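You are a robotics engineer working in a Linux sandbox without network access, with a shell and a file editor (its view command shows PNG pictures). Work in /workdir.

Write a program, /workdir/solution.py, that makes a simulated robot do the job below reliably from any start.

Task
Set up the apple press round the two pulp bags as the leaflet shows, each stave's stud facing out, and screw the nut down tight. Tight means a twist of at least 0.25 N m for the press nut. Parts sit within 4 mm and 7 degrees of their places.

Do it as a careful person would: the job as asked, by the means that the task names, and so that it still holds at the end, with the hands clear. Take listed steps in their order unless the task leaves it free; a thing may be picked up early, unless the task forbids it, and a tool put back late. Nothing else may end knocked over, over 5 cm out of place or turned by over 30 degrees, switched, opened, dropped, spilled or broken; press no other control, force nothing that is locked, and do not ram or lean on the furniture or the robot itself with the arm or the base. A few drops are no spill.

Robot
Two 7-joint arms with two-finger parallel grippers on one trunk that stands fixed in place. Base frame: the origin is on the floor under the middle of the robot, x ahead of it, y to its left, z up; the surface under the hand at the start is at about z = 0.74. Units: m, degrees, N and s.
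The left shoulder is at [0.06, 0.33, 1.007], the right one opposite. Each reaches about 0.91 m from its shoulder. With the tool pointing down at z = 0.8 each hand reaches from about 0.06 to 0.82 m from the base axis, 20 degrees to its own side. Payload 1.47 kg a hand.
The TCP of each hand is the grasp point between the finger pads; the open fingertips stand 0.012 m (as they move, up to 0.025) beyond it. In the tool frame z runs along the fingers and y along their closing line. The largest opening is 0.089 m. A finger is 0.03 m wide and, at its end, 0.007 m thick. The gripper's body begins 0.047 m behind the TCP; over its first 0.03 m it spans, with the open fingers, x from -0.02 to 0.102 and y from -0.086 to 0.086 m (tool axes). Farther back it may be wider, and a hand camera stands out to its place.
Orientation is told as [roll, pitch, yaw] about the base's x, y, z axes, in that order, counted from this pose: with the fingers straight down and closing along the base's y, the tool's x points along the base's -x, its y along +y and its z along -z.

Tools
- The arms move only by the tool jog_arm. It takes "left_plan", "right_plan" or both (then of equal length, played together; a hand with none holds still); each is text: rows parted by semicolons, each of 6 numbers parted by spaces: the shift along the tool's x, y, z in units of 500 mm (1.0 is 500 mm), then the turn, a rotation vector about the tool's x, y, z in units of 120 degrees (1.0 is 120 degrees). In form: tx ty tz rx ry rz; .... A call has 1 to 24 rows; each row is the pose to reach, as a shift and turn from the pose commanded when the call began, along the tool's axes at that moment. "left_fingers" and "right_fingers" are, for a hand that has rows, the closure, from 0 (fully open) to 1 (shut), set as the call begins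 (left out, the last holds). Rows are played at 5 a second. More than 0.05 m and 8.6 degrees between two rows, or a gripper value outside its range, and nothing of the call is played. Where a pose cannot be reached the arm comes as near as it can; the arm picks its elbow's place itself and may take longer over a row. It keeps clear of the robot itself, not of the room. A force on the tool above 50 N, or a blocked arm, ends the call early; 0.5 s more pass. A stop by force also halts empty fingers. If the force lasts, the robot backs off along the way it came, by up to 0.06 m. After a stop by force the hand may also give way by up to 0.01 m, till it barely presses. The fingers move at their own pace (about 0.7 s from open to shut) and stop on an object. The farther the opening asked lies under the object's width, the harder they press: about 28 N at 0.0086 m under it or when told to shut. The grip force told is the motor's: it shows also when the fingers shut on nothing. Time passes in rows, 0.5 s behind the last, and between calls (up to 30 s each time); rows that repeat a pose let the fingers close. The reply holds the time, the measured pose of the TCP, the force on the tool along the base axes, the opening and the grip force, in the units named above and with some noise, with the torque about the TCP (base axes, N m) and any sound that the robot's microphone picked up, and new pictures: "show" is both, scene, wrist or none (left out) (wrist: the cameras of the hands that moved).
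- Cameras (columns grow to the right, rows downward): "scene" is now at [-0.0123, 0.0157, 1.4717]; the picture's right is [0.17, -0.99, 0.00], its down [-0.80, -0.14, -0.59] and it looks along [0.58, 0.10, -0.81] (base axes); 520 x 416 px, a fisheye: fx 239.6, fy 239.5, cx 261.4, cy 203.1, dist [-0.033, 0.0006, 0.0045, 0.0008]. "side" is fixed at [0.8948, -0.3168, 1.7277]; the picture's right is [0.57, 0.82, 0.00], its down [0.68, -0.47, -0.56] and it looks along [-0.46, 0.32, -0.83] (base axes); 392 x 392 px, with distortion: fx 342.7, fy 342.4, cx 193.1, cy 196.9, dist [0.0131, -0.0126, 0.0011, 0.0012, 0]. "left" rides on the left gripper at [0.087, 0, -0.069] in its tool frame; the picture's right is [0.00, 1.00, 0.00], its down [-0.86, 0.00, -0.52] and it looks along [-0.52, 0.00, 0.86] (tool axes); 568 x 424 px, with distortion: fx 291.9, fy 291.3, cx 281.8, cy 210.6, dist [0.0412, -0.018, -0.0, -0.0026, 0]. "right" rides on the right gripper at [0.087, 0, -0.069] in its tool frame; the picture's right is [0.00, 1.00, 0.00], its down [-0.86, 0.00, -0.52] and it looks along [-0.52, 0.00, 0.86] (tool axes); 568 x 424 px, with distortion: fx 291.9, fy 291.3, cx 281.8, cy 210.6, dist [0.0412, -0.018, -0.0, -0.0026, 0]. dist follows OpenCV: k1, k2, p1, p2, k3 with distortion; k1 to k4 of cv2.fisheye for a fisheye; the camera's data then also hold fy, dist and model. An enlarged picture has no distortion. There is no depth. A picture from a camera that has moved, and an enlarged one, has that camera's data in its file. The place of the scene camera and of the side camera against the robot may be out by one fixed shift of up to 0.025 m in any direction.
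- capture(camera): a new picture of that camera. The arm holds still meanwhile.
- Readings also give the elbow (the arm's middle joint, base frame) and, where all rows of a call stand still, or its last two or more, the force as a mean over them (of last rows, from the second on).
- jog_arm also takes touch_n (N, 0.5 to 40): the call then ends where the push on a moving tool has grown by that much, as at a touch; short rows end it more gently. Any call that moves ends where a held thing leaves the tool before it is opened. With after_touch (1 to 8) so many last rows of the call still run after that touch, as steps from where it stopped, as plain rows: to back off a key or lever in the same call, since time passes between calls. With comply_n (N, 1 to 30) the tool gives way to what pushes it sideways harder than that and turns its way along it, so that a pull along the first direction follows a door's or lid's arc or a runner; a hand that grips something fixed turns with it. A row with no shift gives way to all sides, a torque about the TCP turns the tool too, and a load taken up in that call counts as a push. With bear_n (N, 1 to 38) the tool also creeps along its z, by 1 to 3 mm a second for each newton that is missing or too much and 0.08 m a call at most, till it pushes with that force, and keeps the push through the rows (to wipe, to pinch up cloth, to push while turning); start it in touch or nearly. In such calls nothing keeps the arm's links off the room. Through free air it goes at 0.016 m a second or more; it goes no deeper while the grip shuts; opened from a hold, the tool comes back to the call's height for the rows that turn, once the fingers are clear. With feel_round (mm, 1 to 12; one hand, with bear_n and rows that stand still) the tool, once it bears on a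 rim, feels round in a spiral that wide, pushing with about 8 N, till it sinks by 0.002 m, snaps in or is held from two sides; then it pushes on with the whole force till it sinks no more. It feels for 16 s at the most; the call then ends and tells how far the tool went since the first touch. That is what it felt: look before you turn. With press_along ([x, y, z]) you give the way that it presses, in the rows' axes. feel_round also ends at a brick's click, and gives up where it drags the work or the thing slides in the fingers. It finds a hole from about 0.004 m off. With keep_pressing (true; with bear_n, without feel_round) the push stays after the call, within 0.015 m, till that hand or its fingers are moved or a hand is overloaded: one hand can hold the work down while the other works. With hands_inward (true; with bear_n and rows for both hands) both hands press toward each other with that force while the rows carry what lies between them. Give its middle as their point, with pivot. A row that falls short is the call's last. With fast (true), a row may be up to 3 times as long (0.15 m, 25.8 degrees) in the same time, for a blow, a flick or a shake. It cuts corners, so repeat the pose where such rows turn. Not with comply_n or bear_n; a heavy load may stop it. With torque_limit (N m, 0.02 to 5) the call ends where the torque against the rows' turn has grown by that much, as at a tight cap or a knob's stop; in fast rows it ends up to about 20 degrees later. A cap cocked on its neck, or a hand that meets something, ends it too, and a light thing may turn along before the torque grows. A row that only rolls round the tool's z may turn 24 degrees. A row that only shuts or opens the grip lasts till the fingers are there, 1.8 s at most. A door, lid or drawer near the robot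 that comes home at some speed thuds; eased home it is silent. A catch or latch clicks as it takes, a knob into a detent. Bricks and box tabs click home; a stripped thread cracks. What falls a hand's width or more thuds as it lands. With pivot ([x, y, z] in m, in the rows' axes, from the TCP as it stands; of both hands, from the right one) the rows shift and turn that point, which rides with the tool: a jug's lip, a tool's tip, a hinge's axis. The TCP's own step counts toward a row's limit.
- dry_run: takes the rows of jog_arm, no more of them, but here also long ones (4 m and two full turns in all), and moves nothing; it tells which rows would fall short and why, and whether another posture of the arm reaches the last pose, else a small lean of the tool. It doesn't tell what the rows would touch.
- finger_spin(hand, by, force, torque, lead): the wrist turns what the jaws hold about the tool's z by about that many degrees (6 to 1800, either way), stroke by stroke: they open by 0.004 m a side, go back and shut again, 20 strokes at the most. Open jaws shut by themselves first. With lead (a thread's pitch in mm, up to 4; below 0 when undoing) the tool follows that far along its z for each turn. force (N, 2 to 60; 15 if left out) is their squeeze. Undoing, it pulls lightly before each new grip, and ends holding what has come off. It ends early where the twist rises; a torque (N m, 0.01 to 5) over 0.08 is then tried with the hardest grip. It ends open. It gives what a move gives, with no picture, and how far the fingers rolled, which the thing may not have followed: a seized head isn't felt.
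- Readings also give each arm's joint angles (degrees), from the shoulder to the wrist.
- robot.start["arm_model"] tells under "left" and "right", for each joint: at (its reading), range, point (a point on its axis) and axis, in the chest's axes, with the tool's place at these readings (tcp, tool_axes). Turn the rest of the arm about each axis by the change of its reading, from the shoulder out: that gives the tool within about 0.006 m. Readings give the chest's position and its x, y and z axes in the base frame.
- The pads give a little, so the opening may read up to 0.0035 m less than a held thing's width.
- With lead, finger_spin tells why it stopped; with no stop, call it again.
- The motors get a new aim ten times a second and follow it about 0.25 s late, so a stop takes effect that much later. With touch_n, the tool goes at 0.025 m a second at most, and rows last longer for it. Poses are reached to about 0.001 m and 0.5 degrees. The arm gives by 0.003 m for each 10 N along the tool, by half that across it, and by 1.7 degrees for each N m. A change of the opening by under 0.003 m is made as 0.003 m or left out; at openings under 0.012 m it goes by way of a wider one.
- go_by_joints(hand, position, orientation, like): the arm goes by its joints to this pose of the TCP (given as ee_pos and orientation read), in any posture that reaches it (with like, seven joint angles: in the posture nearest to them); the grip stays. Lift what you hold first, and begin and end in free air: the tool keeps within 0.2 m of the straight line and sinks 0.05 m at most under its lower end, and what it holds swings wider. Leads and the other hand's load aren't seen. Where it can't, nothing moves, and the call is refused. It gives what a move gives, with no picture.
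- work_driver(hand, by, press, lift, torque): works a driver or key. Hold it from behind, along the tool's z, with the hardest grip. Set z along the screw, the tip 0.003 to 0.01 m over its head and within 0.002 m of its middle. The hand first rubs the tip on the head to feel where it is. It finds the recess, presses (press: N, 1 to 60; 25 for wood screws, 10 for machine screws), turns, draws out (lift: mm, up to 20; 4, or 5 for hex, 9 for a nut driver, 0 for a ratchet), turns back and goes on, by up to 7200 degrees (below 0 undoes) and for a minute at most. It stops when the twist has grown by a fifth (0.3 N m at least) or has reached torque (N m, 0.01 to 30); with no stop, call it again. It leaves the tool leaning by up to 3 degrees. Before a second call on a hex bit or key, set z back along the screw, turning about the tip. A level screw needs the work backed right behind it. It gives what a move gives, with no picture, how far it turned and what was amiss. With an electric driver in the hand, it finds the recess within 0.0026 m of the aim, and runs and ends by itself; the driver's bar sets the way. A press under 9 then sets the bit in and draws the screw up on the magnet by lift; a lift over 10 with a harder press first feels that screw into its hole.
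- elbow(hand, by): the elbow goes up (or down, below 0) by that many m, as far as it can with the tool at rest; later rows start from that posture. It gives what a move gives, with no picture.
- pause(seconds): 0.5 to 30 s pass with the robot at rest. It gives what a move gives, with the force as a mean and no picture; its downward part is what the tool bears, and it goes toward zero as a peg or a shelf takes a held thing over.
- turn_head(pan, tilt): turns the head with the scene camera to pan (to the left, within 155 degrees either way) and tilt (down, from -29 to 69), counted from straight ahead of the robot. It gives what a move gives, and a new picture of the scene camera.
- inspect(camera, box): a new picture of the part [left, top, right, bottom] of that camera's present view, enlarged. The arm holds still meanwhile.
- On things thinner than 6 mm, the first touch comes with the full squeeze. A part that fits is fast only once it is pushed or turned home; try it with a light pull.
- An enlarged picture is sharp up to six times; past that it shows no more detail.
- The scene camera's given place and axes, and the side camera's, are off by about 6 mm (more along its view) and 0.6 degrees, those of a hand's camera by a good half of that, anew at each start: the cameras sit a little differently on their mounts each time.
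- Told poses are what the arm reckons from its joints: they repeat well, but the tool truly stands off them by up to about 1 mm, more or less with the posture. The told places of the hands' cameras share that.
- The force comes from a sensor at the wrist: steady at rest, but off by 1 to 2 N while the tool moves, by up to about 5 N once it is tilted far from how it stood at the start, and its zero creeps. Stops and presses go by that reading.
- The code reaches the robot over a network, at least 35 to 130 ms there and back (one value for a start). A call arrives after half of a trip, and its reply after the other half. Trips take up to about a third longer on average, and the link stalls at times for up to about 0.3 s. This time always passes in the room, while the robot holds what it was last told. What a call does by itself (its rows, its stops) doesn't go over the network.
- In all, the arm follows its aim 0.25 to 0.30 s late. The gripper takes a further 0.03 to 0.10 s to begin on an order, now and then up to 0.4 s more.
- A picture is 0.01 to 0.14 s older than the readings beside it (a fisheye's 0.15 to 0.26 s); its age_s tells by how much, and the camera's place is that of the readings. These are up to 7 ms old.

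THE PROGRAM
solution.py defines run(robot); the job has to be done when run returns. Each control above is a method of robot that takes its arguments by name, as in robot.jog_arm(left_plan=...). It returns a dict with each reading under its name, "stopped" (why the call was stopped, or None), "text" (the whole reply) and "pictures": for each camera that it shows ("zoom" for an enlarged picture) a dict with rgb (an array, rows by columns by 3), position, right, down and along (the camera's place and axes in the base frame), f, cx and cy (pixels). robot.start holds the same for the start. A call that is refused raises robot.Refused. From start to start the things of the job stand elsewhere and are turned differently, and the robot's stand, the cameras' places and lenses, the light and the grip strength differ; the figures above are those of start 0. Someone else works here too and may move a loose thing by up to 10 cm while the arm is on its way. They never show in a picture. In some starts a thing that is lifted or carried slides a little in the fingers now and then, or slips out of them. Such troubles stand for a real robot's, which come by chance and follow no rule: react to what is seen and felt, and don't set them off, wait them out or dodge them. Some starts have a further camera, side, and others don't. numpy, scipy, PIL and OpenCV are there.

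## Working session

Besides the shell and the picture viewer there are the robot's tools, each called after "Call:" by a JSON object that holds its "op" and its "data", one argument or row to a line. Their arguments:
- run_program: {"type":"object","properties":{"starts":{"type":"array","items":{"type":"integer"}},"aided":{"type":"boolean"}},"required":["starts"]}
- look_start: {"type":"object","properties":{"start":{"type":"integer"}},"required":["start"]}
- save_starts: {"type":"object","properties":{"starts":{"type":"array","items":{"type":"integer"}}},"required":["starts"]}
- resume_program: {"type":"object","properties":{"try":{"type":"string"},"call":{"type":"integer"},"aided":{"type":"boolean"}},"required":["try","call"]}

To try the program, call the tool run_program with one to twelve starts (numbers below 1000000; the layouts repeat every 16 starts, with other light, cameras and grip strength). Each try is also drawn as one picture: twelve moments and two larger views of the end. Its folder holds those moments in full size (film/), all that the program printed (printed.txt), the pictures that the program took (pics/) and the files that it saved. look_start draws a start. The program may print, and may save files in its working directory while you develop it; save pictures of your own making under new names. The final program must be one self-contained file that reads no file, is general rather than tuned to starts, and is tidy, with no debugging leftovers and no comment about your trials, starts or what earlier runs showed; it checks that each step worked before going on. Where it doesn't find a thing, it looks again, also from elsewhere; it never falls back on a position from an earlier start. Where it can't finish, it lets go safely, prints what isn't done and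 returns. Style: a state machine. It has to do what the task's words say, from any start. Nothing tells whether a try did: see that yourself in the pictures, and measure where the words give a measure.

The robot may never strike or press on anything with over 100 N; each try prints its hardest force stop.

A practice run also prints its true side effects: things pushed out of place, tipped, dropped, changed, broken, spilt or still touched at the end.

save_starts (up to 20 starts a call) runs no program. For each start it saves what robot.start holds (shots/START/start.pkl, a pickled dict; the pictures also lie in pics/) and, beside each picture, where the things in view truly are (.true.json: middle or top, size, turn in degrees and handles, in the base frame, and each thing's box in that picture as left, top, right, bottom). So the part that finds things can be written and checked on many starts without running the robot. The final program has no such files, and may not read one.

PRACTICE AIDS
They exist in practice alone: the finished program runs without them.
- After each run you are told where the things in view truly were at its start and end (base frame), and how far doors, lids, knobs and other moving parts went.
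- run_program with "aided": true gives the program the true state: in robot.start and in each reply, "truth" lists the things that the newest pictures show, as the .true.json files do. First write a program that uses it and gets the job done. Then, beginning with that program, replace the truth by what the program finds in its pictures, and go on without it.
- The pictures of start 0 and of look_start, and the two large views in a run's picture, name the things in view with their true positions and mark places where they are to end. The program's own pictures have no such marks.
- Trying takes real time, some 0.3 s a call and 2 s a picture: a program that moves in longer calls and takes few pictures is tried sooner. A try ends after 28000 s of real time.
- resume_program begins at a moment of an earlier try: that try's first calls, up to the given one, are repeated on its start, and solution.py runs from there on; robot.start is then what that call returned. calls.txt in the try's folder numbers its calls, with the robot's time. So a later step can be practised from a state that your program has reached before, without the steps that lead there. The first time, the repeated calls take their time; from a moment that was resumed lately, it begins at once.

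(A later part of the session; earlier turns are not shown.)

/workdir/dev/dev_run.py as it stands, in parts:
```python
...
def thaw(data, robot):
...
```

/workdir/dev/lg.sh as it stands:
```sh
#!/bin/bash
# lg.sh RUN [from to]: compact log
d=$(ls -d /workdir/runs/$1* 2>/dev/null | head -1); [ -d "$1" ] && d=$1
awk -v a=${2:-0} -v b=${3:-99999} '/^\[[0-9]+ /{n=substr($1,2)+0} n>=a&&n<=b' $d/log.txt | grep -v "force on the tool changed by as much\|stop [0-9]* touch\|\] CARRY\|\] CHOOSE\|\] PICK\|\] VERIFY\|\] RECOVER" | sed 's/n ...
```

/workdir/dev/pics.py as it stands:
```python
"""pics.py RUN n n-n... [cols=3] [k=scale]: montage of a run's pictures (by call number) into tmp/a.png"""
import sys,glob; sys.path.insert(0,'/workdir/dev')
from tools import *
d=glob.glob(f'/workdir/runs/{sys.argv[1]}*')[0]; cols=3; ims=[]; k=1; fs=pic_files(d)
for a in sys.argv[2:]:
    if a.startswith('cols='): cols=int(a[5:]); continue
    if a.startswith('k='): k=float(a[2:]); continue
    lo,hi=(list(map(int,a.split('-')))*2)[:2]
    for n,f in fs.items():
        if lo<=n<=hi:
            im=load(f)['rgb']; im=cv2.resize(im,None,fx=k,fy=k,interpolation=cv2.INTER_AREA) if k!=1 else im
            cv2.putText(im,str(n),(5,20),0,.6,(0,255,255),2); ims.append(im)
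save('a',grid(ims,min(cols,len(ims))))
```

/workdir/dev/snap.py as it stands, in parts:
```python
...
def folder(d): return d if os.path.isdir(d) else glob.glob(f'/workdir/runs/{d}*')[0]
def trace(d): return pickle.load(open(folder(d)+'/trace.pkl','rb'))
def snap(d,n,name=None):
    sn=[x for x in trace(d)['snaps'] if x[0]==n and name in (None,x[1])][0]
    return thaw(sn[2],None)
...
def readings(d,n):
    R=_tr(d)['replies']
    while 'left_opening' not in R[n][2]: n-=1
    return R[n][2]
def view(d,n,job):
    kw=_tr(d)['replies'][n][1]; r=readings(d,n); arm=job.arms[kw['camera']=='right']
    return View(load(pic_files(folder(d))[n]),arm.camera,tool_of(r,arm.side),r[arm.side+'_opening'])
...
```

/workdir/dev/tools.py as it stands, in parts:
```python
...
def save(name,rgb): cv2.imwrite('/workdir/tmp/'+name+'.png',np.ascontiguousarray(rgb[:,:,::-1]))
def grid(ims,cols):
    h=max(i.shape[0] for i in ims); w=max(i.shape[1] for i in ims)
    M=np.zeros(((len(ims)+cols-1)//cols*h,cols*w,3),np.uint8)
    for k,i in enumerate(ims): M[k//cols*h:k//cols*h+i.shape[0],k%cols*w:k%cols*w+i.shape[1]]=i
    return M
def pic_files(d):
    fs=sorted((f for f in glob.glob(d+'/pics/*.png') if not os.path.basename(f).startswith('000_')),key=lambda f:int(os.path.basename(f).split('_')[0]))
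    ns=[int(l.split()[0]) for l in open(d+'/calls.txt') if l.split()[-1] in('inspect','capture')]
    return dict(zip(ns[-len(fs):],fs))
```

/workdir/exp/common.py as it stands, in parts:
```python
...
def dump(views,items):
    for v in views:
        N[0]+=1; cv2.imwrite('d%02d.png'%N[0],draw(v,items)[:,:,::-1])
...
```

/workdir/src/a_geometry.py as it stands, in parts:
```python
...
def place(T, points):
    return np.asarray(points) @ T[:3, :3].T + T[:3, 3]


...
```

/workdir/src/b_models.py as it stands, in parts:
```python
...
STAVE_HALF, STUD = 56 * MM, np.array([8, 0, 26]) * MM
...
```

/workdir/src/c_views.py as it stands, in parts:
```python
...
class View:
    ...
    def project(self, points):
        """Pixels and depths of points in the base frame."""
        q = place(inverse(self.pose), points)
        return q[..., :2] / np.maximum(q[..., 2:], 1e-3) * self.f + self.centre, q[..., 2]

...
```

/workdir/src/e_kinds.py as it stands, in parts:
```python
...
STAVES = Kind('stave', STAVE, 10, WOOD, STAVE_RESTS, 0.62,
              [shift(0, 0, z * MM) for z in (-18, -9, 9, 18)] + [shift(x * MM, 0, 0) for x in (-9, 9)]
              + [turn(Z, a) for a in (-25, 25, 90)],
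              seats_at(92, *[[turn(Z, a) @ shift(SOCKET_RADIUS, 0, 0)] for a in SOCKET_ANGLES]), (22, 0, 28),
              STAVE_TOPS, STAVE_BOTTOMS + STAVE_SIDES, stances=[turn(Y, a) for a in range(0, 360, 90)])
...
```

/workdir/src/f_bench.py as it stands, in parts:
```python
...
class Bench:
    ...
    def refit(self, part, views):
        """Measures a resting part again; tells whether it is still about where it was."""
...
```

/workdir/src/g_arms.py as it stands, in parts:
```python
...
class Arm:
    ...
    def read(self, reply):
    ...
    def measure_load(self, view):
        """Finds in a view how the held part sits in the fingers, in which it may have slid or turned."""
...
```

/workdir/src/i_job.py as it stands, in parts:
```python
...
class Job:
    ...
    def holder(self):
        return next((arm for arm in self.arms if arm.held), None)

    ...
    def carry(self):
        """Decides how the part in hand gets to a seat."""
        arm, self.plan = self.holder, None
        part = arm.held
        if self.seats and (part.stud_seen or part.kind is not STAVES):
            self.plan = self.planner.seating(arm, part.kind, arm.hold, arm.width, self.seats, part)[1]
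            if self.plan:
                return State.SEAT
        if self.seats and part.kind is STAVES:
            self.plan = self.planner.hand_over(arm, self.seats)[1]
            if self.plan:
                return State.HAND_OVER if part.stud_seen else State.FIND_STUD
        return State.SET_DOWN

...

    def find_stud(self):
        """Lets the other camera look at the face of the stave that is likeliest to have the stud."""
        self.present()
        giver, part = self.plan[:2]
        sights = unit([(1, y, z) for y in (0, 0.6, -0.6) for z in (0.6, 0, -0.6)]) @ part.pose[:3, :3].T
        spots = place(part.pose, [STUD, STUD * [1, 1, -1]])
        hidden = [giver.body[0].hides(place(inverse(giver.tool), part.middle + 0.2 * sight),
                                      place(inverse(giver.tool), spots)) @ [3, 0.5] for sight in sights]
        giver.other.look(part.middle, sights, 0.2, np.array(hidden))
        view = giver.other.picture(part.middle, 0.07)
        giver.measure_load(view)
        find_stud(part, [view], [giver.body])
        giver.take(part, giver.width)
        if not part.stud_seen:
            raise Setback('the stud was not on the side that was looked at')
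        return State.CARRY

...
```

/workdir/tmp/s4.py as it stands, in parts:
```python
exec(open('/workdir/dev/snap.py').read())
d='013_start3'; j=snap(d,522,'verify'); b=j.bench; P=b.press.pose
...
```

View /workdir/start0/pics/000_scene.png

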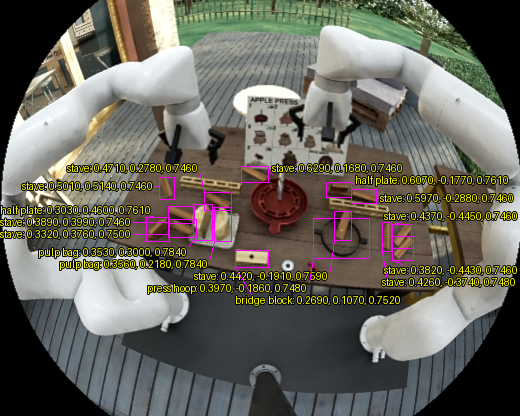

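View /workdir/tmp/a.png

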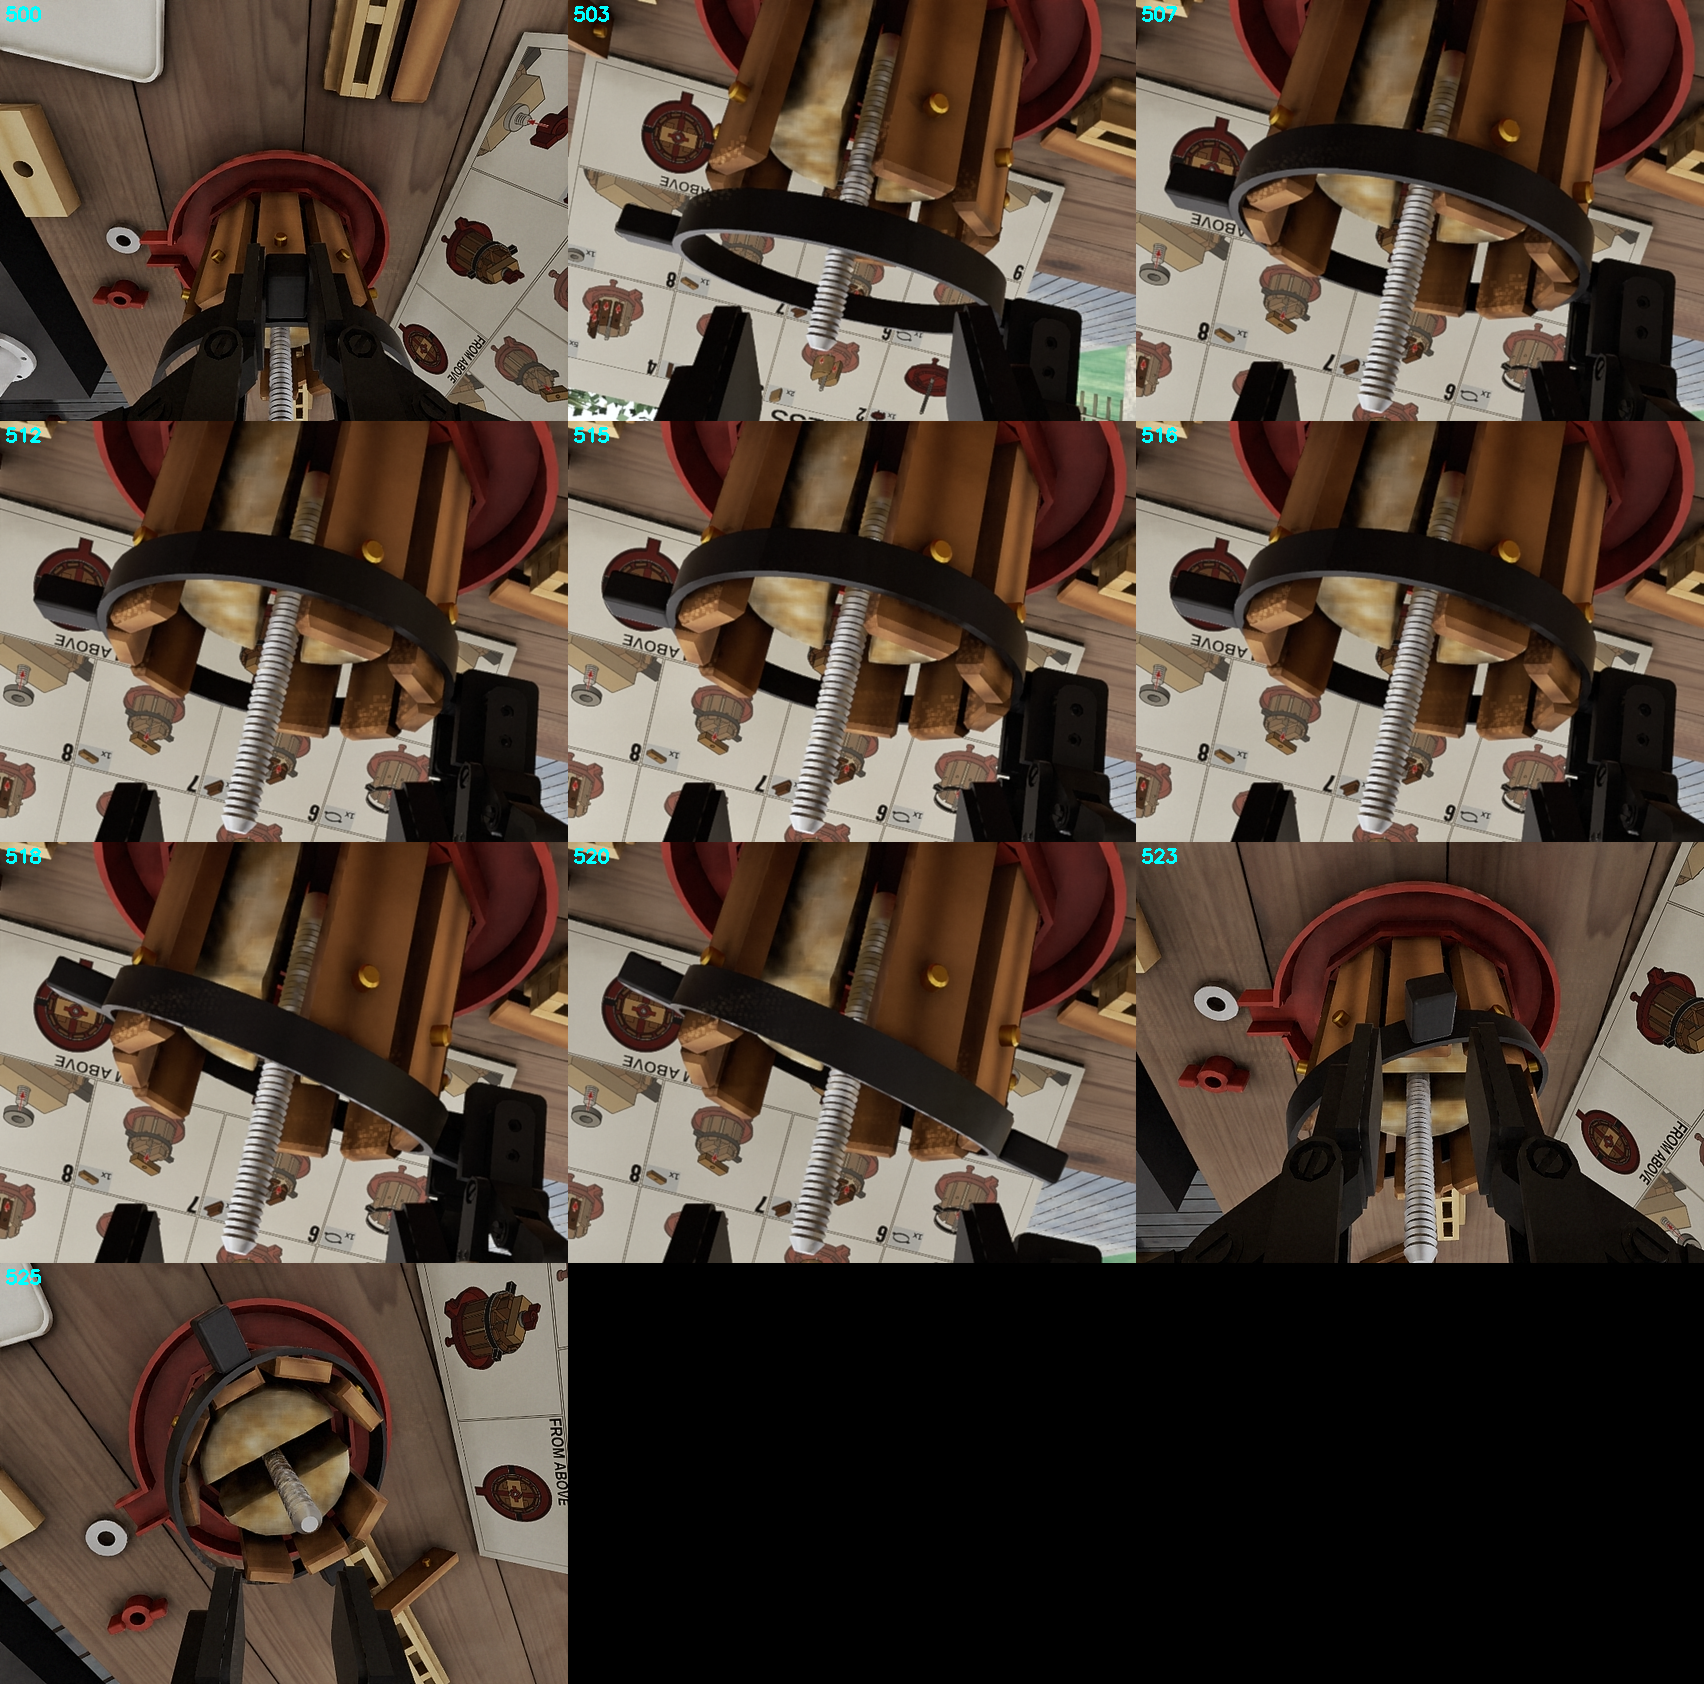

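```bash
cd /workdir && for r in 012_start0 012_start3; do echo == $r; grep -E "^\[|stud |load " runs/$r/log.txt | awk '/^\[/{st=$1" "$4; next} {print st, $0}' | sed 's/  */ /g; s/ c 0.0//' | cut -c1-130 | head -64; done
```

```text
== 012_start0
[52 SEAT load bag q 0.662 n 73 [ 0.4 1.1 1.1 -0.1 0.7 0.6]
[67 SEAT load bag q 0.695 n 62 [ 0.2 0.2 1.3 0. 0.5 -0.1]
[77 LOOK stud False flip 0 [None, None, 0.03, 0.04]
[85 FIND_STUD load stave q 0.871 n 128 [ 2. -0.3 0.7 0. 1. -0.5]
[85 FIND_STUD stud True flip 0 [1.21, 0.07, None, None]
[89 HAND_OVER load stave q 0.68 n 49 [-0.4 -0.2 0.7 0.7 -0.7 -0.1]
[96 SEAT load stave q 0.736 n 46 [ 0.1 -11.6 -7.9 -8.5 0.2 -0.1]
[107 SEAT load stave q 0.741 n 46 [ 0. 0.4 -1.2 1.2 0.1 0. ]
[117 SEAT load stave q 0.726 n 46 [-0. -0. -0.2 0.3 0. 0. ]
[128 SEAT load stave q 0.749 n 46 [-0. -0.1 -0.3 0. -0. 0.1]
[136 SEAT load stave q 0.74 n 46 [-0. -0.2 -0.4 0.2 -0.1 0. ]
[159 LOOK stud False flip 180 [None, None, None, None]
[162 LOOK stud False flip 0 [None, None, None, None]
[167 FIND_STUD load stave q 0.928 n 124 [ 0.1 -1.1 0. -0.1 -0.2 -0. ]
[167 FIND_STUD stud True flip 0 [0.36, 0.12, None, None]
[172 SEAT load stave q 0.699 n 49 [ 0.1 1. -1.7 -0.3 0.2 0.1]
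[184 LOOK stud False flip 0 [None, None, 0.05, 0.04]
[191 FIND_STUD load stave q 0.904 n 128 [ 2.4 0.2 0.3 0.1 -0.7 0.2]
[191 FIND_STUD stud True flip 0 [1.08, 0.07, None, None]
[195 HAND_OVER load stave q 0.879 n 103 [ 0.2 -0.1 -0. -0.1 -0.2 -0.1]
[202 SEAT load stave q 0.879 n 80 [-0. 0. 0.2 0.1 0.1 -0. ]
[213 LOOK stud False flip 0 [None, None, 0.03, 0.02]
[223 FIND_STUD load stave q 0.851 n 113 [ 0.4 0.4 0.4 -0.1 -0. 1.5]
[223 FIND_STUD stud True flip 0 [1.2, 0.09, None, None]
[227 HAND_OVER load stave q 0.864 n 88 [-0.1 -0. 0.4 -0.2 -0.2 -0.2]
[234 SEAT load stave q 0.862 n 86 [ 0. -0.8 -0.4 -1. 0.3 -0.1]
== 012_start3
[52 SEAT load bag q 0.622 n 63 [ 0.3 -0.2 0.9 0.3 0.7 -0.4]
[68 SEAT load bag q 0.678 n 73 [ 0.3 0.5 1. 0.1 0.4 -0. ]
[77 LOOK stud False flip 0 [None, None, 0.02, 0.03]
[85 FIND_STUD load stave q 0.921 n 129 [ 4.2 0.2 -0.9 0.1 0.7 0.3]
[85 FIND_STUD stud True flip 0 [0.84, 0.17, None, None]
[89 HAND_OVER load stave q 0.874 n 94 [ 0.2 0.1 -0.2 0.1 0.3 -0. ]
[96 SEAT load stave q 0.874 n 87 [-0.1 0.2 0.4 -0.4 0.1 0.2]
[108 LOOK stud False flip 0 [None, None, 0.04, 0.02]
[115 FIND_STUD load stave q 0.865 n 128 [ 0.8 -0.5 -0.5 -0. 0.3 -0.5]
[115 FIND_STUD stud True flip 0 [1.15, 0.05, None, None]
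[119 HAND_OVER load stave q 0.624 n 49 [ 0.1 0. 0.4 -0.1 0.2 0.4]
[126 SEAT load stave q 0.744 n 49 [ 0. 0.8 -2. -0.2 0.1 0. ]
[137 LOOK stud True flip 0 [0.94, 0.03, None, None]
[143 HAND_OVER load stave q 0.802 n 93 [-2.6 -0.1 -2.2 0.2 0.1 0.2]
[152 SEAT load stave q 0.873 n 85 [-0.1 -0.6 0.1 -0.1 -0.2 0. ]
[162 LOOK stud False flip 0 [None, None, 0.04, 0.03]
[169 FIND_STUD load stave q 0.898 n 95 [ 1.2 -0.1 0.7 -0.1 -0.1 0.2]
[169 FIND_STUD stud True flip 0 [0.97, 0.14, None, None]
[173 HAND_OVER load stave q 0.811 n 97 [ 0.2 0.1 -0.4 0.1 -0.1 0.4]
[181 SEAT load stave q 0.83 n 78 [-0.2 1.5 0.6 0.6 -0.1 0.2]
[199 LOOK stud False flip 0 [None, None, 0.05, 0.04]
[206 FIND_STUD load stave q 0.892 n 119 [ 1. 0. -0.3 0.3 0.4 0.4]
[206 FIND_STUD stud True flip 0 [1.31, 0.02, None, None]
[210 HAND_OVER load stave q 0.803 n 89 [-0.5 -0.1 -0.2 -0. -0.1 0.2]
[217 SEAT load stave q 0.837 n 80 [-0. -0.2 0.5 -0.1 0.3 -0. ]
[228 HAND_OVER load stave q 0.636 n 39 [-0. 2.1 -6.4 -2.1 0.2 -0.1]
[252 LOOK stud True flip 0 [None, None, None, None]
[271 LOOK stud True flip 0 [None, None, None, None]
[286 LOOK stud False flip 0 [None, None, 0.04, 0.03]
[296 FIND_STUD load stave q 0.892 n 119 [ 1.1 -0. 0.5 -0. -0.4 0. ]
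[296 FIND_STUD stud True flip 0 [1.09, 0.06, None, None]
[300 HAND_OVER load stave q 0.831 n 99 [ 0. 0.1 -0.4 -0. 0.1 -0.1]
[306 SEAT load stave q 0.876 n 80 [-0.1 0.2 0.2 0.1 -0.1 0. ]
[315 LOOK stud True flip 0 [0.99, 0.02, None, None]
[323 HAND_OVER load stave q 0.646 n 49 [-0.7 0.1 -0.3 -0.2 -0.7 0.4]
[332 SEAT load stave q 0.744 n 50 [-0.1 -0.6 -1.9 0.7 -0.3 0. ]
[344 LOOK stud False flip 0 [None, None, 0.03, 0.03]
[351 FIND_STUD load stave q 0.882 n 137 [ 5.8 -0.1 -1.7 0. -0.7 -0.1]
[351 FIND_STUD stud True flip 0 [1.37, 0.07, None, None]
[355 HAND_OVER load stave q 0.898 n 105 [-0.9 -0. 0.1 -0.1 -0.2 -0. ]
[362 SEAT load stave q 0.873 n 78 [-0.2 0.7 0.1 -0.1 0.1 0.2]
[372 LOOK stud False flip 0 [None, None, 0.03, 0.06]
[381 FIND_STUD load stave q 0.918 n 124 [ 1.5 -0.1 1.4 0.1 0.2 -0.2]
[381 FIND_STUD stud True flip 180 [1.3, 0.07, None, None]
[386 HAND_OVER load stave q 0.868 n 104 [ 1.8 0.1 1. -0. -0.5 -0.1]
[396 SEAT load stave q 0.872 n 85 [0. 0.4 0.6 0. 0.2 0.1]
[407 LOOK stud False flip 0 [None, None, 0.03, 0.02]
[420 FIND_STUD load stave q 0.923 n 135 [ 1.8 0.1 1.2 -0. -0.5 -0.4]
[420 FIND_STUD stud True flip 0 [0.63, 0.12, None, None]
[423 HAND_OVER load stave q 0.89 n 108 [-0.3 0.1 -0.1 0.3 0.2 -0. ]
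[430 SEAT load stave q 0.878 n 84 [-0.1 0.6 0.4 0.2 0.2 0.1]
[442 LOOK stud False flip 0 [None, None, 0.04, 0.03]
[459 LOOK stud False flip 0 [None, None, 0.02, 0.03]
[466 FIND_STUD load stave q 0.912 n 117 [6.5 0.3 0.3 0.1 1.7 0.3]
[466 FIND_STUD stud True flip 0 [1.12, 0.09, None, None]
[470 HAND_OVER load stave q 0.873 n 103 [-0.6 0. 0. 0.1 0.2 -0.2]
[478 SEAT load stave q 0.861 n 85 [ 0.2 0. 0.2 -0.1 0.2 -0.1]
[496 SEAT load hoop q 0.773 n 68 [ 0.1 0.8 -0.6 0.9 0.2 0.7]
```

```bash
cd /workdir && W=200 dev/lg.sh 012_start3 199 286; echo; W=200 dev/lg.sh 012_start0 140 184
```

```text
[199 t=383,61] LOOK Pick r stave at [345 -566 746] tip [-20 0 -4] z [-0.03 -0.07 -1. ] o0.039 way 2
 stud False flip 0 [None, None, 0.05, 0.04]
 refit stave True q 0.915 c 0.995 n 101 [-1.2 0.7 0.7 -0.1 -0.3 1.3]
 ease [0.1 -0.1 0.6 -0. -0.3 0.2] [0.5 -0.6 0.3]
 grip 30.0 [0.4 -0.7 0.4] [0.7 -0.1 0.4]
[206 t=397,63] FIND_STUD HandOver r stave at [346 -567 867] tip [376 74 953] z [0.5 0.78 -0.37]
 load stave q 0.892 n 119 [1. 0. -0.3 0.3 0.4 0.4]
 stud True flip 0 [1.31, 0.02, None, None]
[210 t=407,66] HAND_OVER HandOver r stave at [387 93 948] tip [376 74 953] z [0.5 0.78 -0.37]
 load stave q 0.803 n 89 [-0.5 -0.1 -0.2 -0. -0.1 0.2]
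 ease [-0.8 -0.1 0. 0.1 -0.1 0.2] [-0.6 -0.1 0.2]
 grip 10.0 [-0.2 -0.3 -0.1] [0.7 -1.3 0.4]
[217 t=420,66] SEAT Placing l stave at [386 92 948] tip [427 -77 894] z [-0.11 -0.34 -0.93] o0.02 seat 4
 load stave q 0.837 n 80 [-0. -0.2 0.5 -0.1 0.3 -0. ]
 press press base q 0.878 n 164 [0.2 0.6 -0.2 0. -0. 0. ]
 feel True [-4.4 -0.2 -9.6 -0.3 -0. 0.2] [-0.2 0.2 0.3] [0.06 -0.01 0.02]
 SETBACK the stave stopped 5 mm over its seat
[228 t=441,67] HAND_OVER HandOver l stave at [424 -81 980] tip [355 -238 938] z [0.5 -0.86 -0.1 ]
 load stave q 0.636 n 39 [-0. 2.1 -6.4 -2.1 0.2 -0.1]
 ease [0.7 -0.5 0.6 0.1 -0.1 0.1] [1.7 -0.7 0.1]
 grip 10.0 [0.7 -1.2 0.1] [1.7 -2.4 1.4]
[237 t=460,70] SET_DOWN 
 feel True [8.2 0.1 -20.8 0. 0.1 0.3] [-0.3 -0.9 0.7] [0.11 -0.02 0.02]
[245 t=484,75] SURVEY 
 found press:1 leafl:1 rack:2 bag:2 tray:1 bridg:1 hoop:1 washe:1 nut:1 half :2 stave:10 
[252 t=492,78] LOOK Pick r stave at [601 -399 797] tip [0 -7 -64] z [0.27 -0. -0.96] o0.019 way 2
 stud True flip 0 [None, None, None, None]
 refit stave True q 0.822 c 0.797 n 49 [-0.3 -0. 0.8 -0.4 -0. -0.4]
 ease [0.1 -0.6 0.1 -0.1 0. -0.1] [-0.1 -0.8 0.4]
 grip 10.0 [-0.1 -0.8 0.5] [0.3 -0.6 0.3]
[259 t=505,81] SET_DOWN 
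 feel True [5.4 -0. -21.8 0. -0. -0.1] [-0.2 -0.9 1. ] [0.13 0. 0.02]
[264 t=523,85] SURVEY 
 found press:1 leafl:1 rack:2 bag:2 tray:1 bridg:1 hoop:1 washe:1 nut:1 half :2 stave:10 
[271 t=530,88] LOOK Pick r stave at [584 -299 796] tip [0 -7 -64] z [0.27 -0. -0.96] o0.019 way 2
 stud True flip 0 [None, None, None, None]
 refit stave True q 0.746 c 0.841 n 49 [-0.5 -0.9 3.4 -0.9 -0. -0.5]
 ease [0.3 0.2 0.1 0.2 0.1 0.1] [0. -0.8 0.6]
 grip 10.0 [-0.1 -0.9 1. ] [0.5 -0.2 0.1]
 stop 278 stopped in row 5 (right hand): the held thing left the tool; the commanded pose is now the measured one
 SETBACK the stave left the right hand
[279 t=543,88] SURVEY 
 found press:1 leafl:1 rack:2 bag:2 tray:1 bridg:1 hoop:1 washe:1 nut:1 half :2 stave:10 
[286 t=550,92] LOOK Pick r stave at [569 -501 745] tip [-20 0 -12] z [-0.07 -0.04 -1. ] o0.039 way 2
 stud False flip 0 [None, None, 0.04, 0.03]
 refit stave True q 0.866 c 0.95 n 101 [-1.8 -0.5 -0.2 -0. 0.6 0.2]

[146 t=293,42] SET_DOWN 
 feel True [4.8 -0.1 -10. 0.2 0.1 0.1] [0.2 -0.1 0.8] [0.03 0.01 0.03]
[152 t=336,71] SURVEY 
 refit stave False q 0.326 c 0.533 n 253 [0.6 -2.6 8.3 2.8 -0.3 3. ]
 found press:1 leafl:1 rack:2 bag:2 tray:1 bridg:1 hoop:1 washe:1 nut:1 half :2 stave:10 
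[159 t=345,77] LOOK Pick r stave at [638 -62 797] tip [0 -7 64] z [0.25 0.14 -0.96] o0.019 way 2
 stud False flip 180 [None, None, None, None]
 refit stave True q 0.711 c 0.98 n 49 [0.8 0.1 2. -0.7 -0.4 0.2]
[162 t=353,80] LOOK Pick r stave at [635 -58 799] tip [0 5 61] z [0.31 0.17 -0.94] o0.019 way 2
 stud False flip 0 [None, None, None, None]
 refit stave True q 0.7 c 0.977 n 49 [-0.4 0.7 -2.7 -0.4 0.6 0. ]
 ease [0. -0.1 0.3 0.2 0.1 0. ] [-0.1 0.2 0.3]
 grip 10.1 [0.1 0.2 0.1] [0.8 -0.2 -0.1]
[167 t=367,81] FIND_STUD HandOver r stave at [635 -59 916] tip [390 -199 936] z [-0.31 0.95 0.06]
 load stave q 0.928 n 124 [0.1 -1.1 0. -0.1 -0.2 -0. ]
 stud True flip 0 [0.36, 0.12, None, None]
[172 t=377,83] SEAT Placing r stave at [386 -139 947] tip [518 104 892] z [0.29 -0.21 -0.94] o0.02 seat 1
 load stave q 0.699 n 49 [0.1 1. -1.7 -0.3 0.2 0.1]
 press press base q 0.889 n 437 [-0.4 -0.3 0.1 -0. -0. 0. ]
 feel True [1.5 -0.3 -4. 0.1 -0.1 0.1] [-0.1 -0.1 0.7] [0.04 -0.04 0.04]
 seated stave True q 0.654 n 46 [-0. 0.5 0.5 -0.5 0.1 0. ]
[184 t=401,86] LOOK Pick r stave at [597 -287 748] tip [-18 0 -4] z [-0.01 0.08 -1. ] o0.039 way 2
 stud False flip 0 [None, None, 0.05, 0.04]
 refit stave True q 0.9 c 0.965 n 92 [-0.8 0.1 -1. 0.1 1.1 -0.5]
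```

```bash
cd /workdir && python3 dev/pics.py 012_start0 86-104 168-184 cols=3
```

```text
(no output)
```

View /workdir/tmp/a.png

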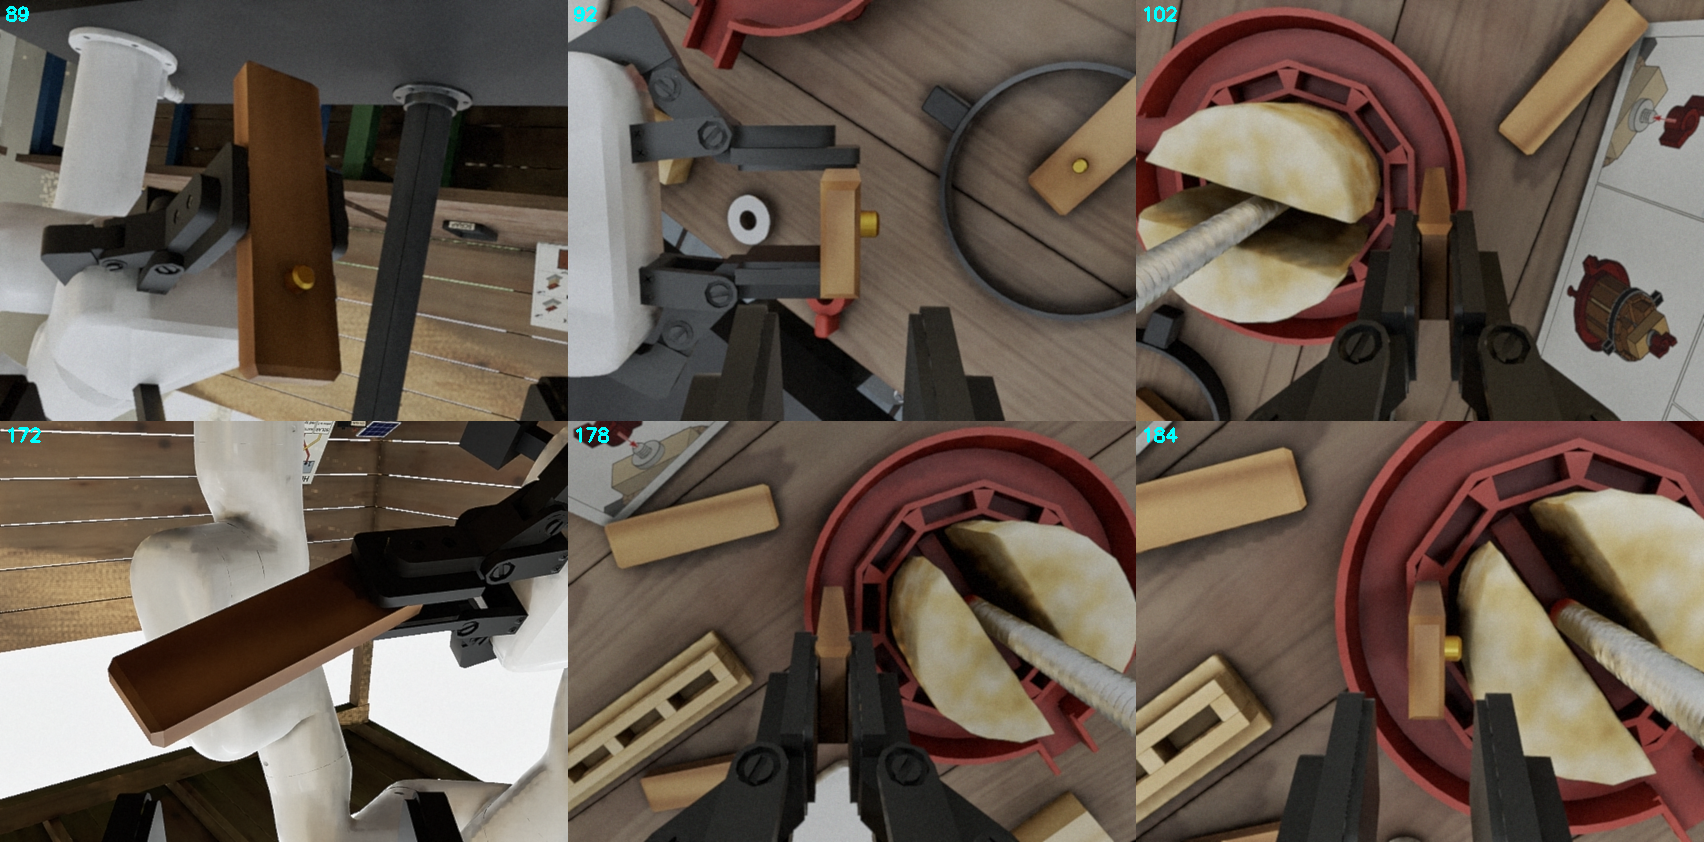

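```bash
cd /workdir && cat dev/lib.py dev/tools.py | head -80; cat > tmp/st1.py <<'E'
exec(open('/workdir/dev/snap.py').read())
out=[]
for d in ('012_start0','012_start3'):
    tr=trace(d); sn=tr['snaps']; fs=pic_files(folder(d))
    for (n,name,data),(n2,_,data2) in zip(sn,sn[1:]):
        if name not in('look','find_stud','hand_over','seat','verify'): continue
        job=thaw(data,None)
        if job.plan.part.kind is not STAVES: continue
        pics=[k for k in fs if n<k<=n2]
        if not pics: continue
        k=pics[0]; v=view(d,k,job); r=readings(d,k); part=job.plan.part
        for a in job.arms: a.read(r)
        try:
            if job.holder: job.holder.measure_load(v)
            else: job.bench.refit(part,[v])
        except Setback: continue
        out.append((d,k,name,v,part.pose,[(a.tool,a.opening) for a in job.arms if a.camera is not v.camera],[(p.kind.name,p.pose) for p in job.bench.parts if p is not part]))
print(len(out))
pickle.dump([(d,k,name,dict(rgb=v.rgb,f=v.f,cx=v.centre[0],cy=v.centre[1]),v.camera.__dict__,v.tool,v.opening,T,o,p) for d,k,name,v,T,o,p in out],open('tmp/studs.pkl','wb'))
ims=[]
for d,k,name,v,T,o,p in out:
    px,dep=v.project(place(T,STUD)[None]); s=max(6,int(0.012*v.f/dep[0]))
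    c=cv2.getRectSubPix(v.rgb,(2*s,2*s),tuple(map(float,px[0]))); c=cv2.resize(c,(110,110)); cv2.putText(c,f'{d[-1]} {k} {name[:2]}',(2,12),0,.4,(0,255,255),1); ims.append(c)
save('a',grid(ims,14))
E
OMP_NUM_THREADS=1 python3 tmp/st1.py
```

```text
import glob, sys, pickle, json, time
sys.path.insert(0,'/workdir/dev')
for f in sorted(glob.glob('/workdir/src/[a-y]_*.py')): exec(compile(open(f).read(),f,'exec'))
from tools import save, grid, load
R0=np.diag([-1.,1,-1])
def tool_of(r,side): return pose(Rotation.from_euler('xyz',r[side+'_orientation'],degrees=True).as_matrix()@R0,r[side+'_ee_pos'])
NOM=pose(np.array([[0,1,0],[-0.8556,0,-0.5176],[-0.5176,0,0.8556]]).T,[0.087,0,-0.069])
def told_of(p): return pose(Rotation.from_matrix(np.column_stack([p['right'],p['down'],p['along']])).as_matrix(),p['position'])
def load_rec(s):
    rec=pickle.load(open(glob.glob(f'/workdir/runs/00[67]_start{s}/rec.pkl')[0],'rb'))
    cams={}; vs=[]
    for r in rec:
        T=told_of(r['pic'])@inverse(NOM)
        if r['side'] not in cams: cams[r['side']]=Camera(r['pic'],T)
        v=View(r['pic'],cams[r['side']],T,0.0889); v.side=r['side']; v.tag=r['tag']; vs.append(v)
    return cams,vs
def truth(s):
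    th={}
    for f in glob.glob(f'/workdir/shots/{s%16}/pics/*.true.json'):
        for t in json.load(open(f))['things']: th[(t['name'],tuple(t['centre']))]=t
    return list(th.values())
def draw(im,view,shape,T,col=(0,255,255),scale=1,blockers=(),r=1.0):
    ok=visible_edges(shape,T,view,blockers)
    for p in view.project(place(T,shape.points[ok]))[0]:
        p=(p+.5)*scale-.5
        cv2.circle(im,(int(p[0]*16),int(p[1]*16)),int(16*r),col,-1,cv2.LINE_AA,4)
    return im
def load_cal(s):
    cal=pickle.load(open('/workdir/tmp/cal.pkl','rb'))
    cams,vs=load_rec(s)
    for k in cams: cams[k].mount=cal[s][1][k]
    return cal[s][0],cams,vs
def onz(v,uv,z):
    d=v.pose[:3,:3]@np.r_[(np.array(uv,float)-v.centre)/v.f,1]; e=v.pose[:3,3]
    return e+d*(z-e[2])/d[2]
def tri(vs,uvs):
    M=np.zeros((3,3));b=np.zeros(3)
    for v,uv in zip(vs,uvs):
        d=unit(v.pose[:3,:3]@np.r_[(np.array(uv,float)-v.centre)/v.f,1]);Q=np.eye(3)-np.outer(d,d);M+=Q;b+=Q@v.pose[:3,3]
    P=np.linalg.solve(M,b); return P,np.array([np.linalg.norm(v.project(P)[0]-uv) for v,uv in zip(vs,uvs)])
def crop(v,P,half,scale):
    u=v.project(np.array(P))[0].round().astype(int)
    M=np.array([[scale,0,(half-u[0]+.5)*scale-.5],[0,scale,(half-u[1]+.5)*scale-.5]],float)
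    return cv2.warpAffine(v.rgb,M,(2*half*scale,2*half*scale),flags=cv2.INTER_CUBIC),M
def cropdraw(v,P,half,scale,items,r=1.0):
    im,M=crop(v,P,half,scale)
    for shape,T in items:
        ok=visible_edges(shape,T,v,())
        for p in v.project(place(T,shape.points[ok]))[0]:
            p=M@np.r_[p,1]; cv2.circle(im,(int(p[0]*16),int(p[1]*16)),int(16*r),(0,255,255),-1,cv2.LINE_AA,4)
    return im
def edges_of(*pieces): return joined(*[hull_edges(p) for p in pieces])
def pfit(build,p0,Ts,viewsets,names=None,reaches=(4,3,2,1.5,1,1),step=3.0,allowed=None,prior=5.0,blockers=None):
    """build(p)->(pieces,edges); poses Ts (one per view set) and parameters fitted together"""
    p=np.array(p0,float); Ts=list(Ts); n=len(p)
    allowed=spread(5,5,.01,.001,.001,5) if allowed is None else allowed
    for reach in reaches:
        pcs,ed=build(p); sh=Shape(pcs,ed,step)
        cnt=[len(spaced(a,b,step)) for a,b,_,_ in ed]
        def pts(q): return np.vstack([a+(np.arange(c)[:,None]+.5)/c*(b-a) for (a,b,_,_),c in zip(build(q)[1],cnt)])*MM
        D=np.stack([(pts(p+0.01*e)-sh.points)/0.01 for e in np.eye(n)],-1)
        ms=[];maps=[]
        for k,(T,vs) in enumerate(zip(Ts,viewsets)):
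            for v in vs:
                seen=visible_edges(sh,T,v,blockers[k] if blockers else ())
                if seen.sum()<4: continue
                m=Match(sh,T,v,reach*MM,seen)
                rows=np.zeros((len(m.gaps),n+6*len(Ts)))
                rows[:,:n]=np.einsum('ni,nij->nj',m.rows[:,:3],D[seen]); rows[:,n+6*k:n+6*k+6]=m.rows
                m.rows=rows; ms.append(m); maps.append(np.eye(rows.shape[1]))
        x=d=solve_matches(ms,maps,np.r_[np.full(n,prior),np.tile(allowed,len(Ts))],np.zeros(n+6*len(Ts)))
        p+=x[:n]; Ts=[T@twist(x[n+6*k:n+6*k+6]) for k,T in enumerate(Ts)]
    print(dict(zip(names or range(n),p.round(2).tolist())),'doubt',d[:n].round(2),'q %.2f'%np.concatenate([m.agreement for m in ms]).mean())
    return p,Ts,Shape(*build(p),step)
def ortho(vs,x0,x1,y0,y1,res,z=0.74,mode='median'):
    xs=np.arange(x1,x0,-res); ys=np.arange(y1,y0,-res)
    G=np.stack(np.broadcast_arrays(xs[:,None],ys[None,:],z),-1)
    out=[]
    for v in vs:
        u,d=v.project(G); im=sample(v.rgb.astype(np.float32),u)
   stud False flip 0 [None, None, 0.03, 0.04]
   refit stave True q 0.917 c 0.996 n 101 [-0.6 -0.7 -0.1  0.1 -0.6 -1.4]
   load stave  q 0.871 c 0.0 n 128 [ 2.  -0.3  0.7  0.   1.  -0.5]
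   load stave  q 0.68 c 0.0 n 49 [-0.4 -0.2  0.7  0.7 -0.7 -0.1]
   load stave  q 0.736 c 0.0 n 46 [  0.1 -11.6  -7.9  -8.5   0.2  -0.1]
   load stave  q 0.741 c 0.0 n 46 [ 0.   0.4 -1.2  1.2  0.1  0. ]
   load stave  q 0.726 c 0.0 n 46 [-0.  -0.  -0.2  0.3  0.   0. ]
   load stave  q 0.749 c 0.0 n 46 [-0.  -0.1 -0.3  0.  -0.   0.1]
   load stave  q 0.74 c 0.0 n 46 [-0.  -0.2 -0.4  0.2 -0.1  0. ]
   stud False flip 180 [None, None, None, None]
   refit stave True q 0.711 c 0.98 n 49 [ 0.8  0.1  2.  -0.7 -0.4  0.2]
   stud False flip 0 [None, None, None, None]
   refit stave True q 0.7 c 0.977 n 49 [-0.4  0.7 -2.7 -0.4  0.6  0. ]
   load stave  q 0.928 c 0.0 n 124 [ 0.1 -1.1  0.  -0.1 -0.2 -0. ]
   load stave  q 0.699 c 0.0 n 49 [ 0.1  1.  -1.7 -0.3  0.2  0.1]
   stud True flip 0 [None, None, None, None]
   refit stave True q 0.672 c 0.873 n 46 [-0.3 -0.1  1.1 -0.9  0.4 -0.1]
   stud False flip 0 [None, None, 0.05, 0.04]
   refit stave True q 0.9 c 0.965 n 92 [-0.8  0.1 -1.   0.1  1.1 -0.5]
   load stave  q 0.904 c 0.0 n 128 [ 2.4  0.2  0.3  0.1 -0.7  0.2]
   load stave  q 0.879 c 0.0 n 103 [ 0.2 -0.1 -0.  -0.1 -0.2 -0.1]
   load stave  q 0.879 c 0.0 n 80 [-0.   0.   0.2  0.1  0.1 -0. ]
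   stud True flip 0 [None, None, None, None]
   refit stave True q 0.848 c 0.979 n 108 [-0.6 -1.   0.2 -1.  -0.3 -0.2]
   stud False flip 0 [None, None, 0.03, 0.02]
   refit stave True q 0.918 c 0.976 n 101 [-0.6  0.3  0.5  0.1  0.4 -1.1]
   load stave  q 0.851 c 0.0 n 113 [ 0.4  0.4  0.4 -0.1 -0.   1.5]
   load stave  q 0.864 c 0.0 n 88 [-0.1 -0.   0.4 -0.2 -0.2 -0.2]
   load stave  q 0.862 c 0.0 n 86 [ 0.  -0.8 -0.4 -1.   0.3 -0.1]
   stud True flip 0 [None, None, None, None]
   refit stave True q 0.865 c 0.953 n 108 [ 0.8 -1.6  0.7 -2.2  0.2 -0.1]
   stud False flip 0 [None, None, 0.02, 0.03]
   refit stave True q 0.857 c 0.996 n 101 [-0.1 -0.1 -0.2  0.1  0.5 -1. ]
   load stave  q 0.921 c 0.0 n 129 [ 4.2  0.2 -0.9  0.1  0.7  0.3]
   load stave  q 0.874 c 0.0 n 94 [ 0.2  0.1 -0.2  0.1  0.3 -0. ]
   load stave  q 0.874 c 0.0 n 87 [-0.1  0.2  0.4 -0.4  0.1  0.2]
   stud True flip 0 [None, None, None, None]
   refit stave True q 0.887 c 0.989 n 108 [-0.6  1.   0.8  1.4 -0.3 -0.1]
   stud False flip 0 [None, None, 0.04, 0.02]
   refit stave True q 0.919 c 0.958 n 101 [-1.1  0.2 -0.  -0.1 -0.4  1.6]
   load stave  q 0.865 c 0.0 n 128 [ 0.8 -0.5 -0.5 -0.   0.3 -0.5]
   load stave  q 0.624 c 0.0 n 49 [ 0.1  0.   0.4 -0.1  0.2  0.4]
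   load stave  q 0.744 c 0.0 n 49 [ 0.   0.8 -2.  -0.2  0.1  0. ]
   stud True flip 0 [None, None, None, None]
   refit stave True q 0.661 c 0.81 n 49 [-0.7 -1.9  1.  -1.4  0.4  0.3]
   stud True flip 0 [0.94, 0.03, None, None]
   refit stave True q 0.86 c 0.992 n 96 [ 0.2  0.1 -1.1  0.1 -0.4 -0.4]
   load stave  q 0.802 c 0.0 n 93 [-2.6 -0.1 -2.2  0.2  0.1  0.2]
   load stave  q 0.873 c 0.0 n 85 [-0.1 -0.6  0.1 -0.1 -0.2  0. ]
   stud True flip 0 [None, None, None, None]
   refit stave True q 0.749 c 0.985 n 67 [ 0.1  1.5 -3.4  1.1 -1.1  0.2]
   stud False flip 0 [None, None, 0.04, 0.03]
   refit stave True q 0.85 c 0.983 n 101 [-1.1 -0.3 -1.   0.1  0.5  0.1]
   load stave  q 0.898 c 0.0 n 95 [ 1.2 -0.1  0.7 -0.1 -0.1  0.2]
   load stave  q 0.811 c 0.0 n 97 [ 0.2  0.1 -0.4  0.1 -0.1  0.4]
   load stave  q 0.83 c 0.0 n 78 [-0.2  1.5  0.6  0.6 -0.1  0.2]
   stud True flip 0 [None, None, None, None]
   refit stave True q 0.797 c 0.988 n 108 [-0.4  1.   0.6  0.7 -0.   0.2]
   stud False flip 0 [None, None, 0.05, 0.04]
   refit stave True q 0.915 c 0.995 n 101 [-1.2  0.7  0.7 -0.1 -0.3  1.3]
   load stave  q 0.892 c 0.0 n 119 [ 1.   0.  -0.3  0.3  0.4  0.4]
   load stave  q 0.803 c 0.0 n 89 [-0.5 -0.1 -0.2 -0.  -0.1  0.2]
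   load stave  q 0.837 c 0.0 n 80 [-0.  -0.2  0.5 -0.1  0.3 -0. ]
   load stave  q 0.636 c 0.0 n 39 [-0.   2.1 -6.4 -2.1  0.2 -0.1]
   stud True flip 0 [None, None, None, None]
   refit stave True q 0.822 c 0.797 n 49 [-0.3 -0.   0.8 -0.4 -0.  -0.4]
   stud True flip 0 [None, None, None, None]
   refit stave True q 0.746 c 0.841 n 49 [-0.5 -0.9  3.4 -0.9 -0.  -0.5]
   stud False flip 0 [None, None, 0.04, 0.03]
   refit stave True q 0.866 c 0.95 n 101 [-1.8 -0.5 -0.2 -0.   0.6  0.2]
   load stave  q 0.892 c 0.0 n 119 [ 1.1 -0.   0.5 -0.  -0.4  0. ]
   load stave  q 0.831 c 0.0 n 99 [ 0.   0.1 -0.4 -0.   0.1 -0.1]
   load stave  q 0.876 c 0.0 n 80 [-0.1  0.2  0.2  0.1 -0.1  0. ]
   stud True flip 0 [None, None, None, None]
   refit stave True q 0.773 c 0.962 n 108 [ 0.4  2.9  1.3  1.7 -0.1  0.1]
   stud True flip 0 [0.99, 0.02, None, None]
   refit stave True q 0.865 c 0.991 n 101 [ 1.5 -0.2 -0.1 -0.   0.4  0.4]
   load stave  q 0.646 c 0.0 n 49 [-0.7  0.1 -0.3 -0.2 -0.7  0.4]
   load stave  q 0.744 c 0.0 n 50 [-0.1 -0.6 -1.9  0.7 -0.3  0. ]
   stud True flip 0 [None, None, None, None]
   refit stave True q 0.795 c 0.935 n 46 [-1.1 -0.9 -2.6 -0.4  1.4  0. ]
   stud False flip 0 [None, None, 0.03, 0.03]
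   refit stave True q 0.919 c 0.996 n 102 [ 0.1 -0.1  0.4  0.1 -0.5  1.2]
   load stave  q 0.882 c 0.0 n 137 [ 5.8 -0.1 -1.7  0.  -0.7 -0.1]
   load stave  q 0.898 c 0.0 n 105 [-0.9 -0.   0.1 -0.1 -0.2 -0. ]
   load stave  q 0.873 c 0.0 n 78 [-0.2  0.7  0.1 -0.1  0.1  0.2]
   stud True flip 0 [None, None, None, None]
   refit stave True q 0.817 c 0.99 n 106 [ 0.6  0.8  0.4  0.9  0.4 -0.5]
   stud False flip 0 [None, None, 0.03, 0.06]
   refit stave True q 0.844 c 0.996 n 101 [-0.4 -0.3  0.  -0.1 -0.3  1.5]
   load stave  q 0.918 c 0.0 n 124 [ 1.5 -0.1  1.4  0.1  0.2 -0.2]
   load stave  q 0.868 c 0.0 n 104 [ 1.8  0.1  1.  -0.  -0.5 -0.1]
   load stave  q 0.872 c 0.0 n 85 [0.  0.4 0.6 0.  0.2 0.1]
   stud True flip 0 [None, None, None, None]
   refit stave True q 0.827 c 0.984 n 108 [0.4 1.1 0.7 1.2 0.3 0.1]
   stud False flip 0 [None, None, 0.03, 0.02]
   refit stave True q 0.909 c 0.991 n 101 [-0.9  0.4 -0.7  0.2  0.3 -1.5]
   load stave  q 0.923 c 0.0 n 135 [ 1.8  0.1  1.2 -0.  -0.5 -0.4]
   load stave  q 0.89 c 0.0 n 108 [-0.3  0.1 -0.1  0.3  0.2 -0. ]
   load stave  q 0.878 c 0.0 n 84 [-0.1  0.6  0.4  0.2  0.2  0.1]
   stud True flip 0 [None, None, None, None]
   refit stave True q 0.822 c 0.967 n 108 [-0.1 -0.   0.8  1.2  0.1 -0.1]
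   stud False flip 0 [None, None, 0.04, 0.03]
   refit stave True q 0.83 c 0.96 n 92 [ 0.3 -0.2  0.   0.3  0.  -2.6]
   stud False flip 0 [None, None, 0.02, 0.03]
   refit stave True q 0.865 c 0.996 n 101 [-1.1  0.1 -0.8  0.1  0.8  0. ]
   load stave  q 0.912 c 0.0 n 117 [6.5 0.3 0.3 0.1 1.7 0.3]
   load stave  q 0.873 c 0.0 n 103 [-0.6  0.   0.   0.1  0.2 -0.2]
   load stave  q 0.861 c 0.0 n 85 [ 0.2  0.   0.2 -0.1  0.2 -0.1]
   stud True flip 0 [None, None, None, None]
   refit stave True q 0.606 c 0.978 n 61 [ -1.3   0.2 -15.1   2.4  -0.2   8.1]
79
```

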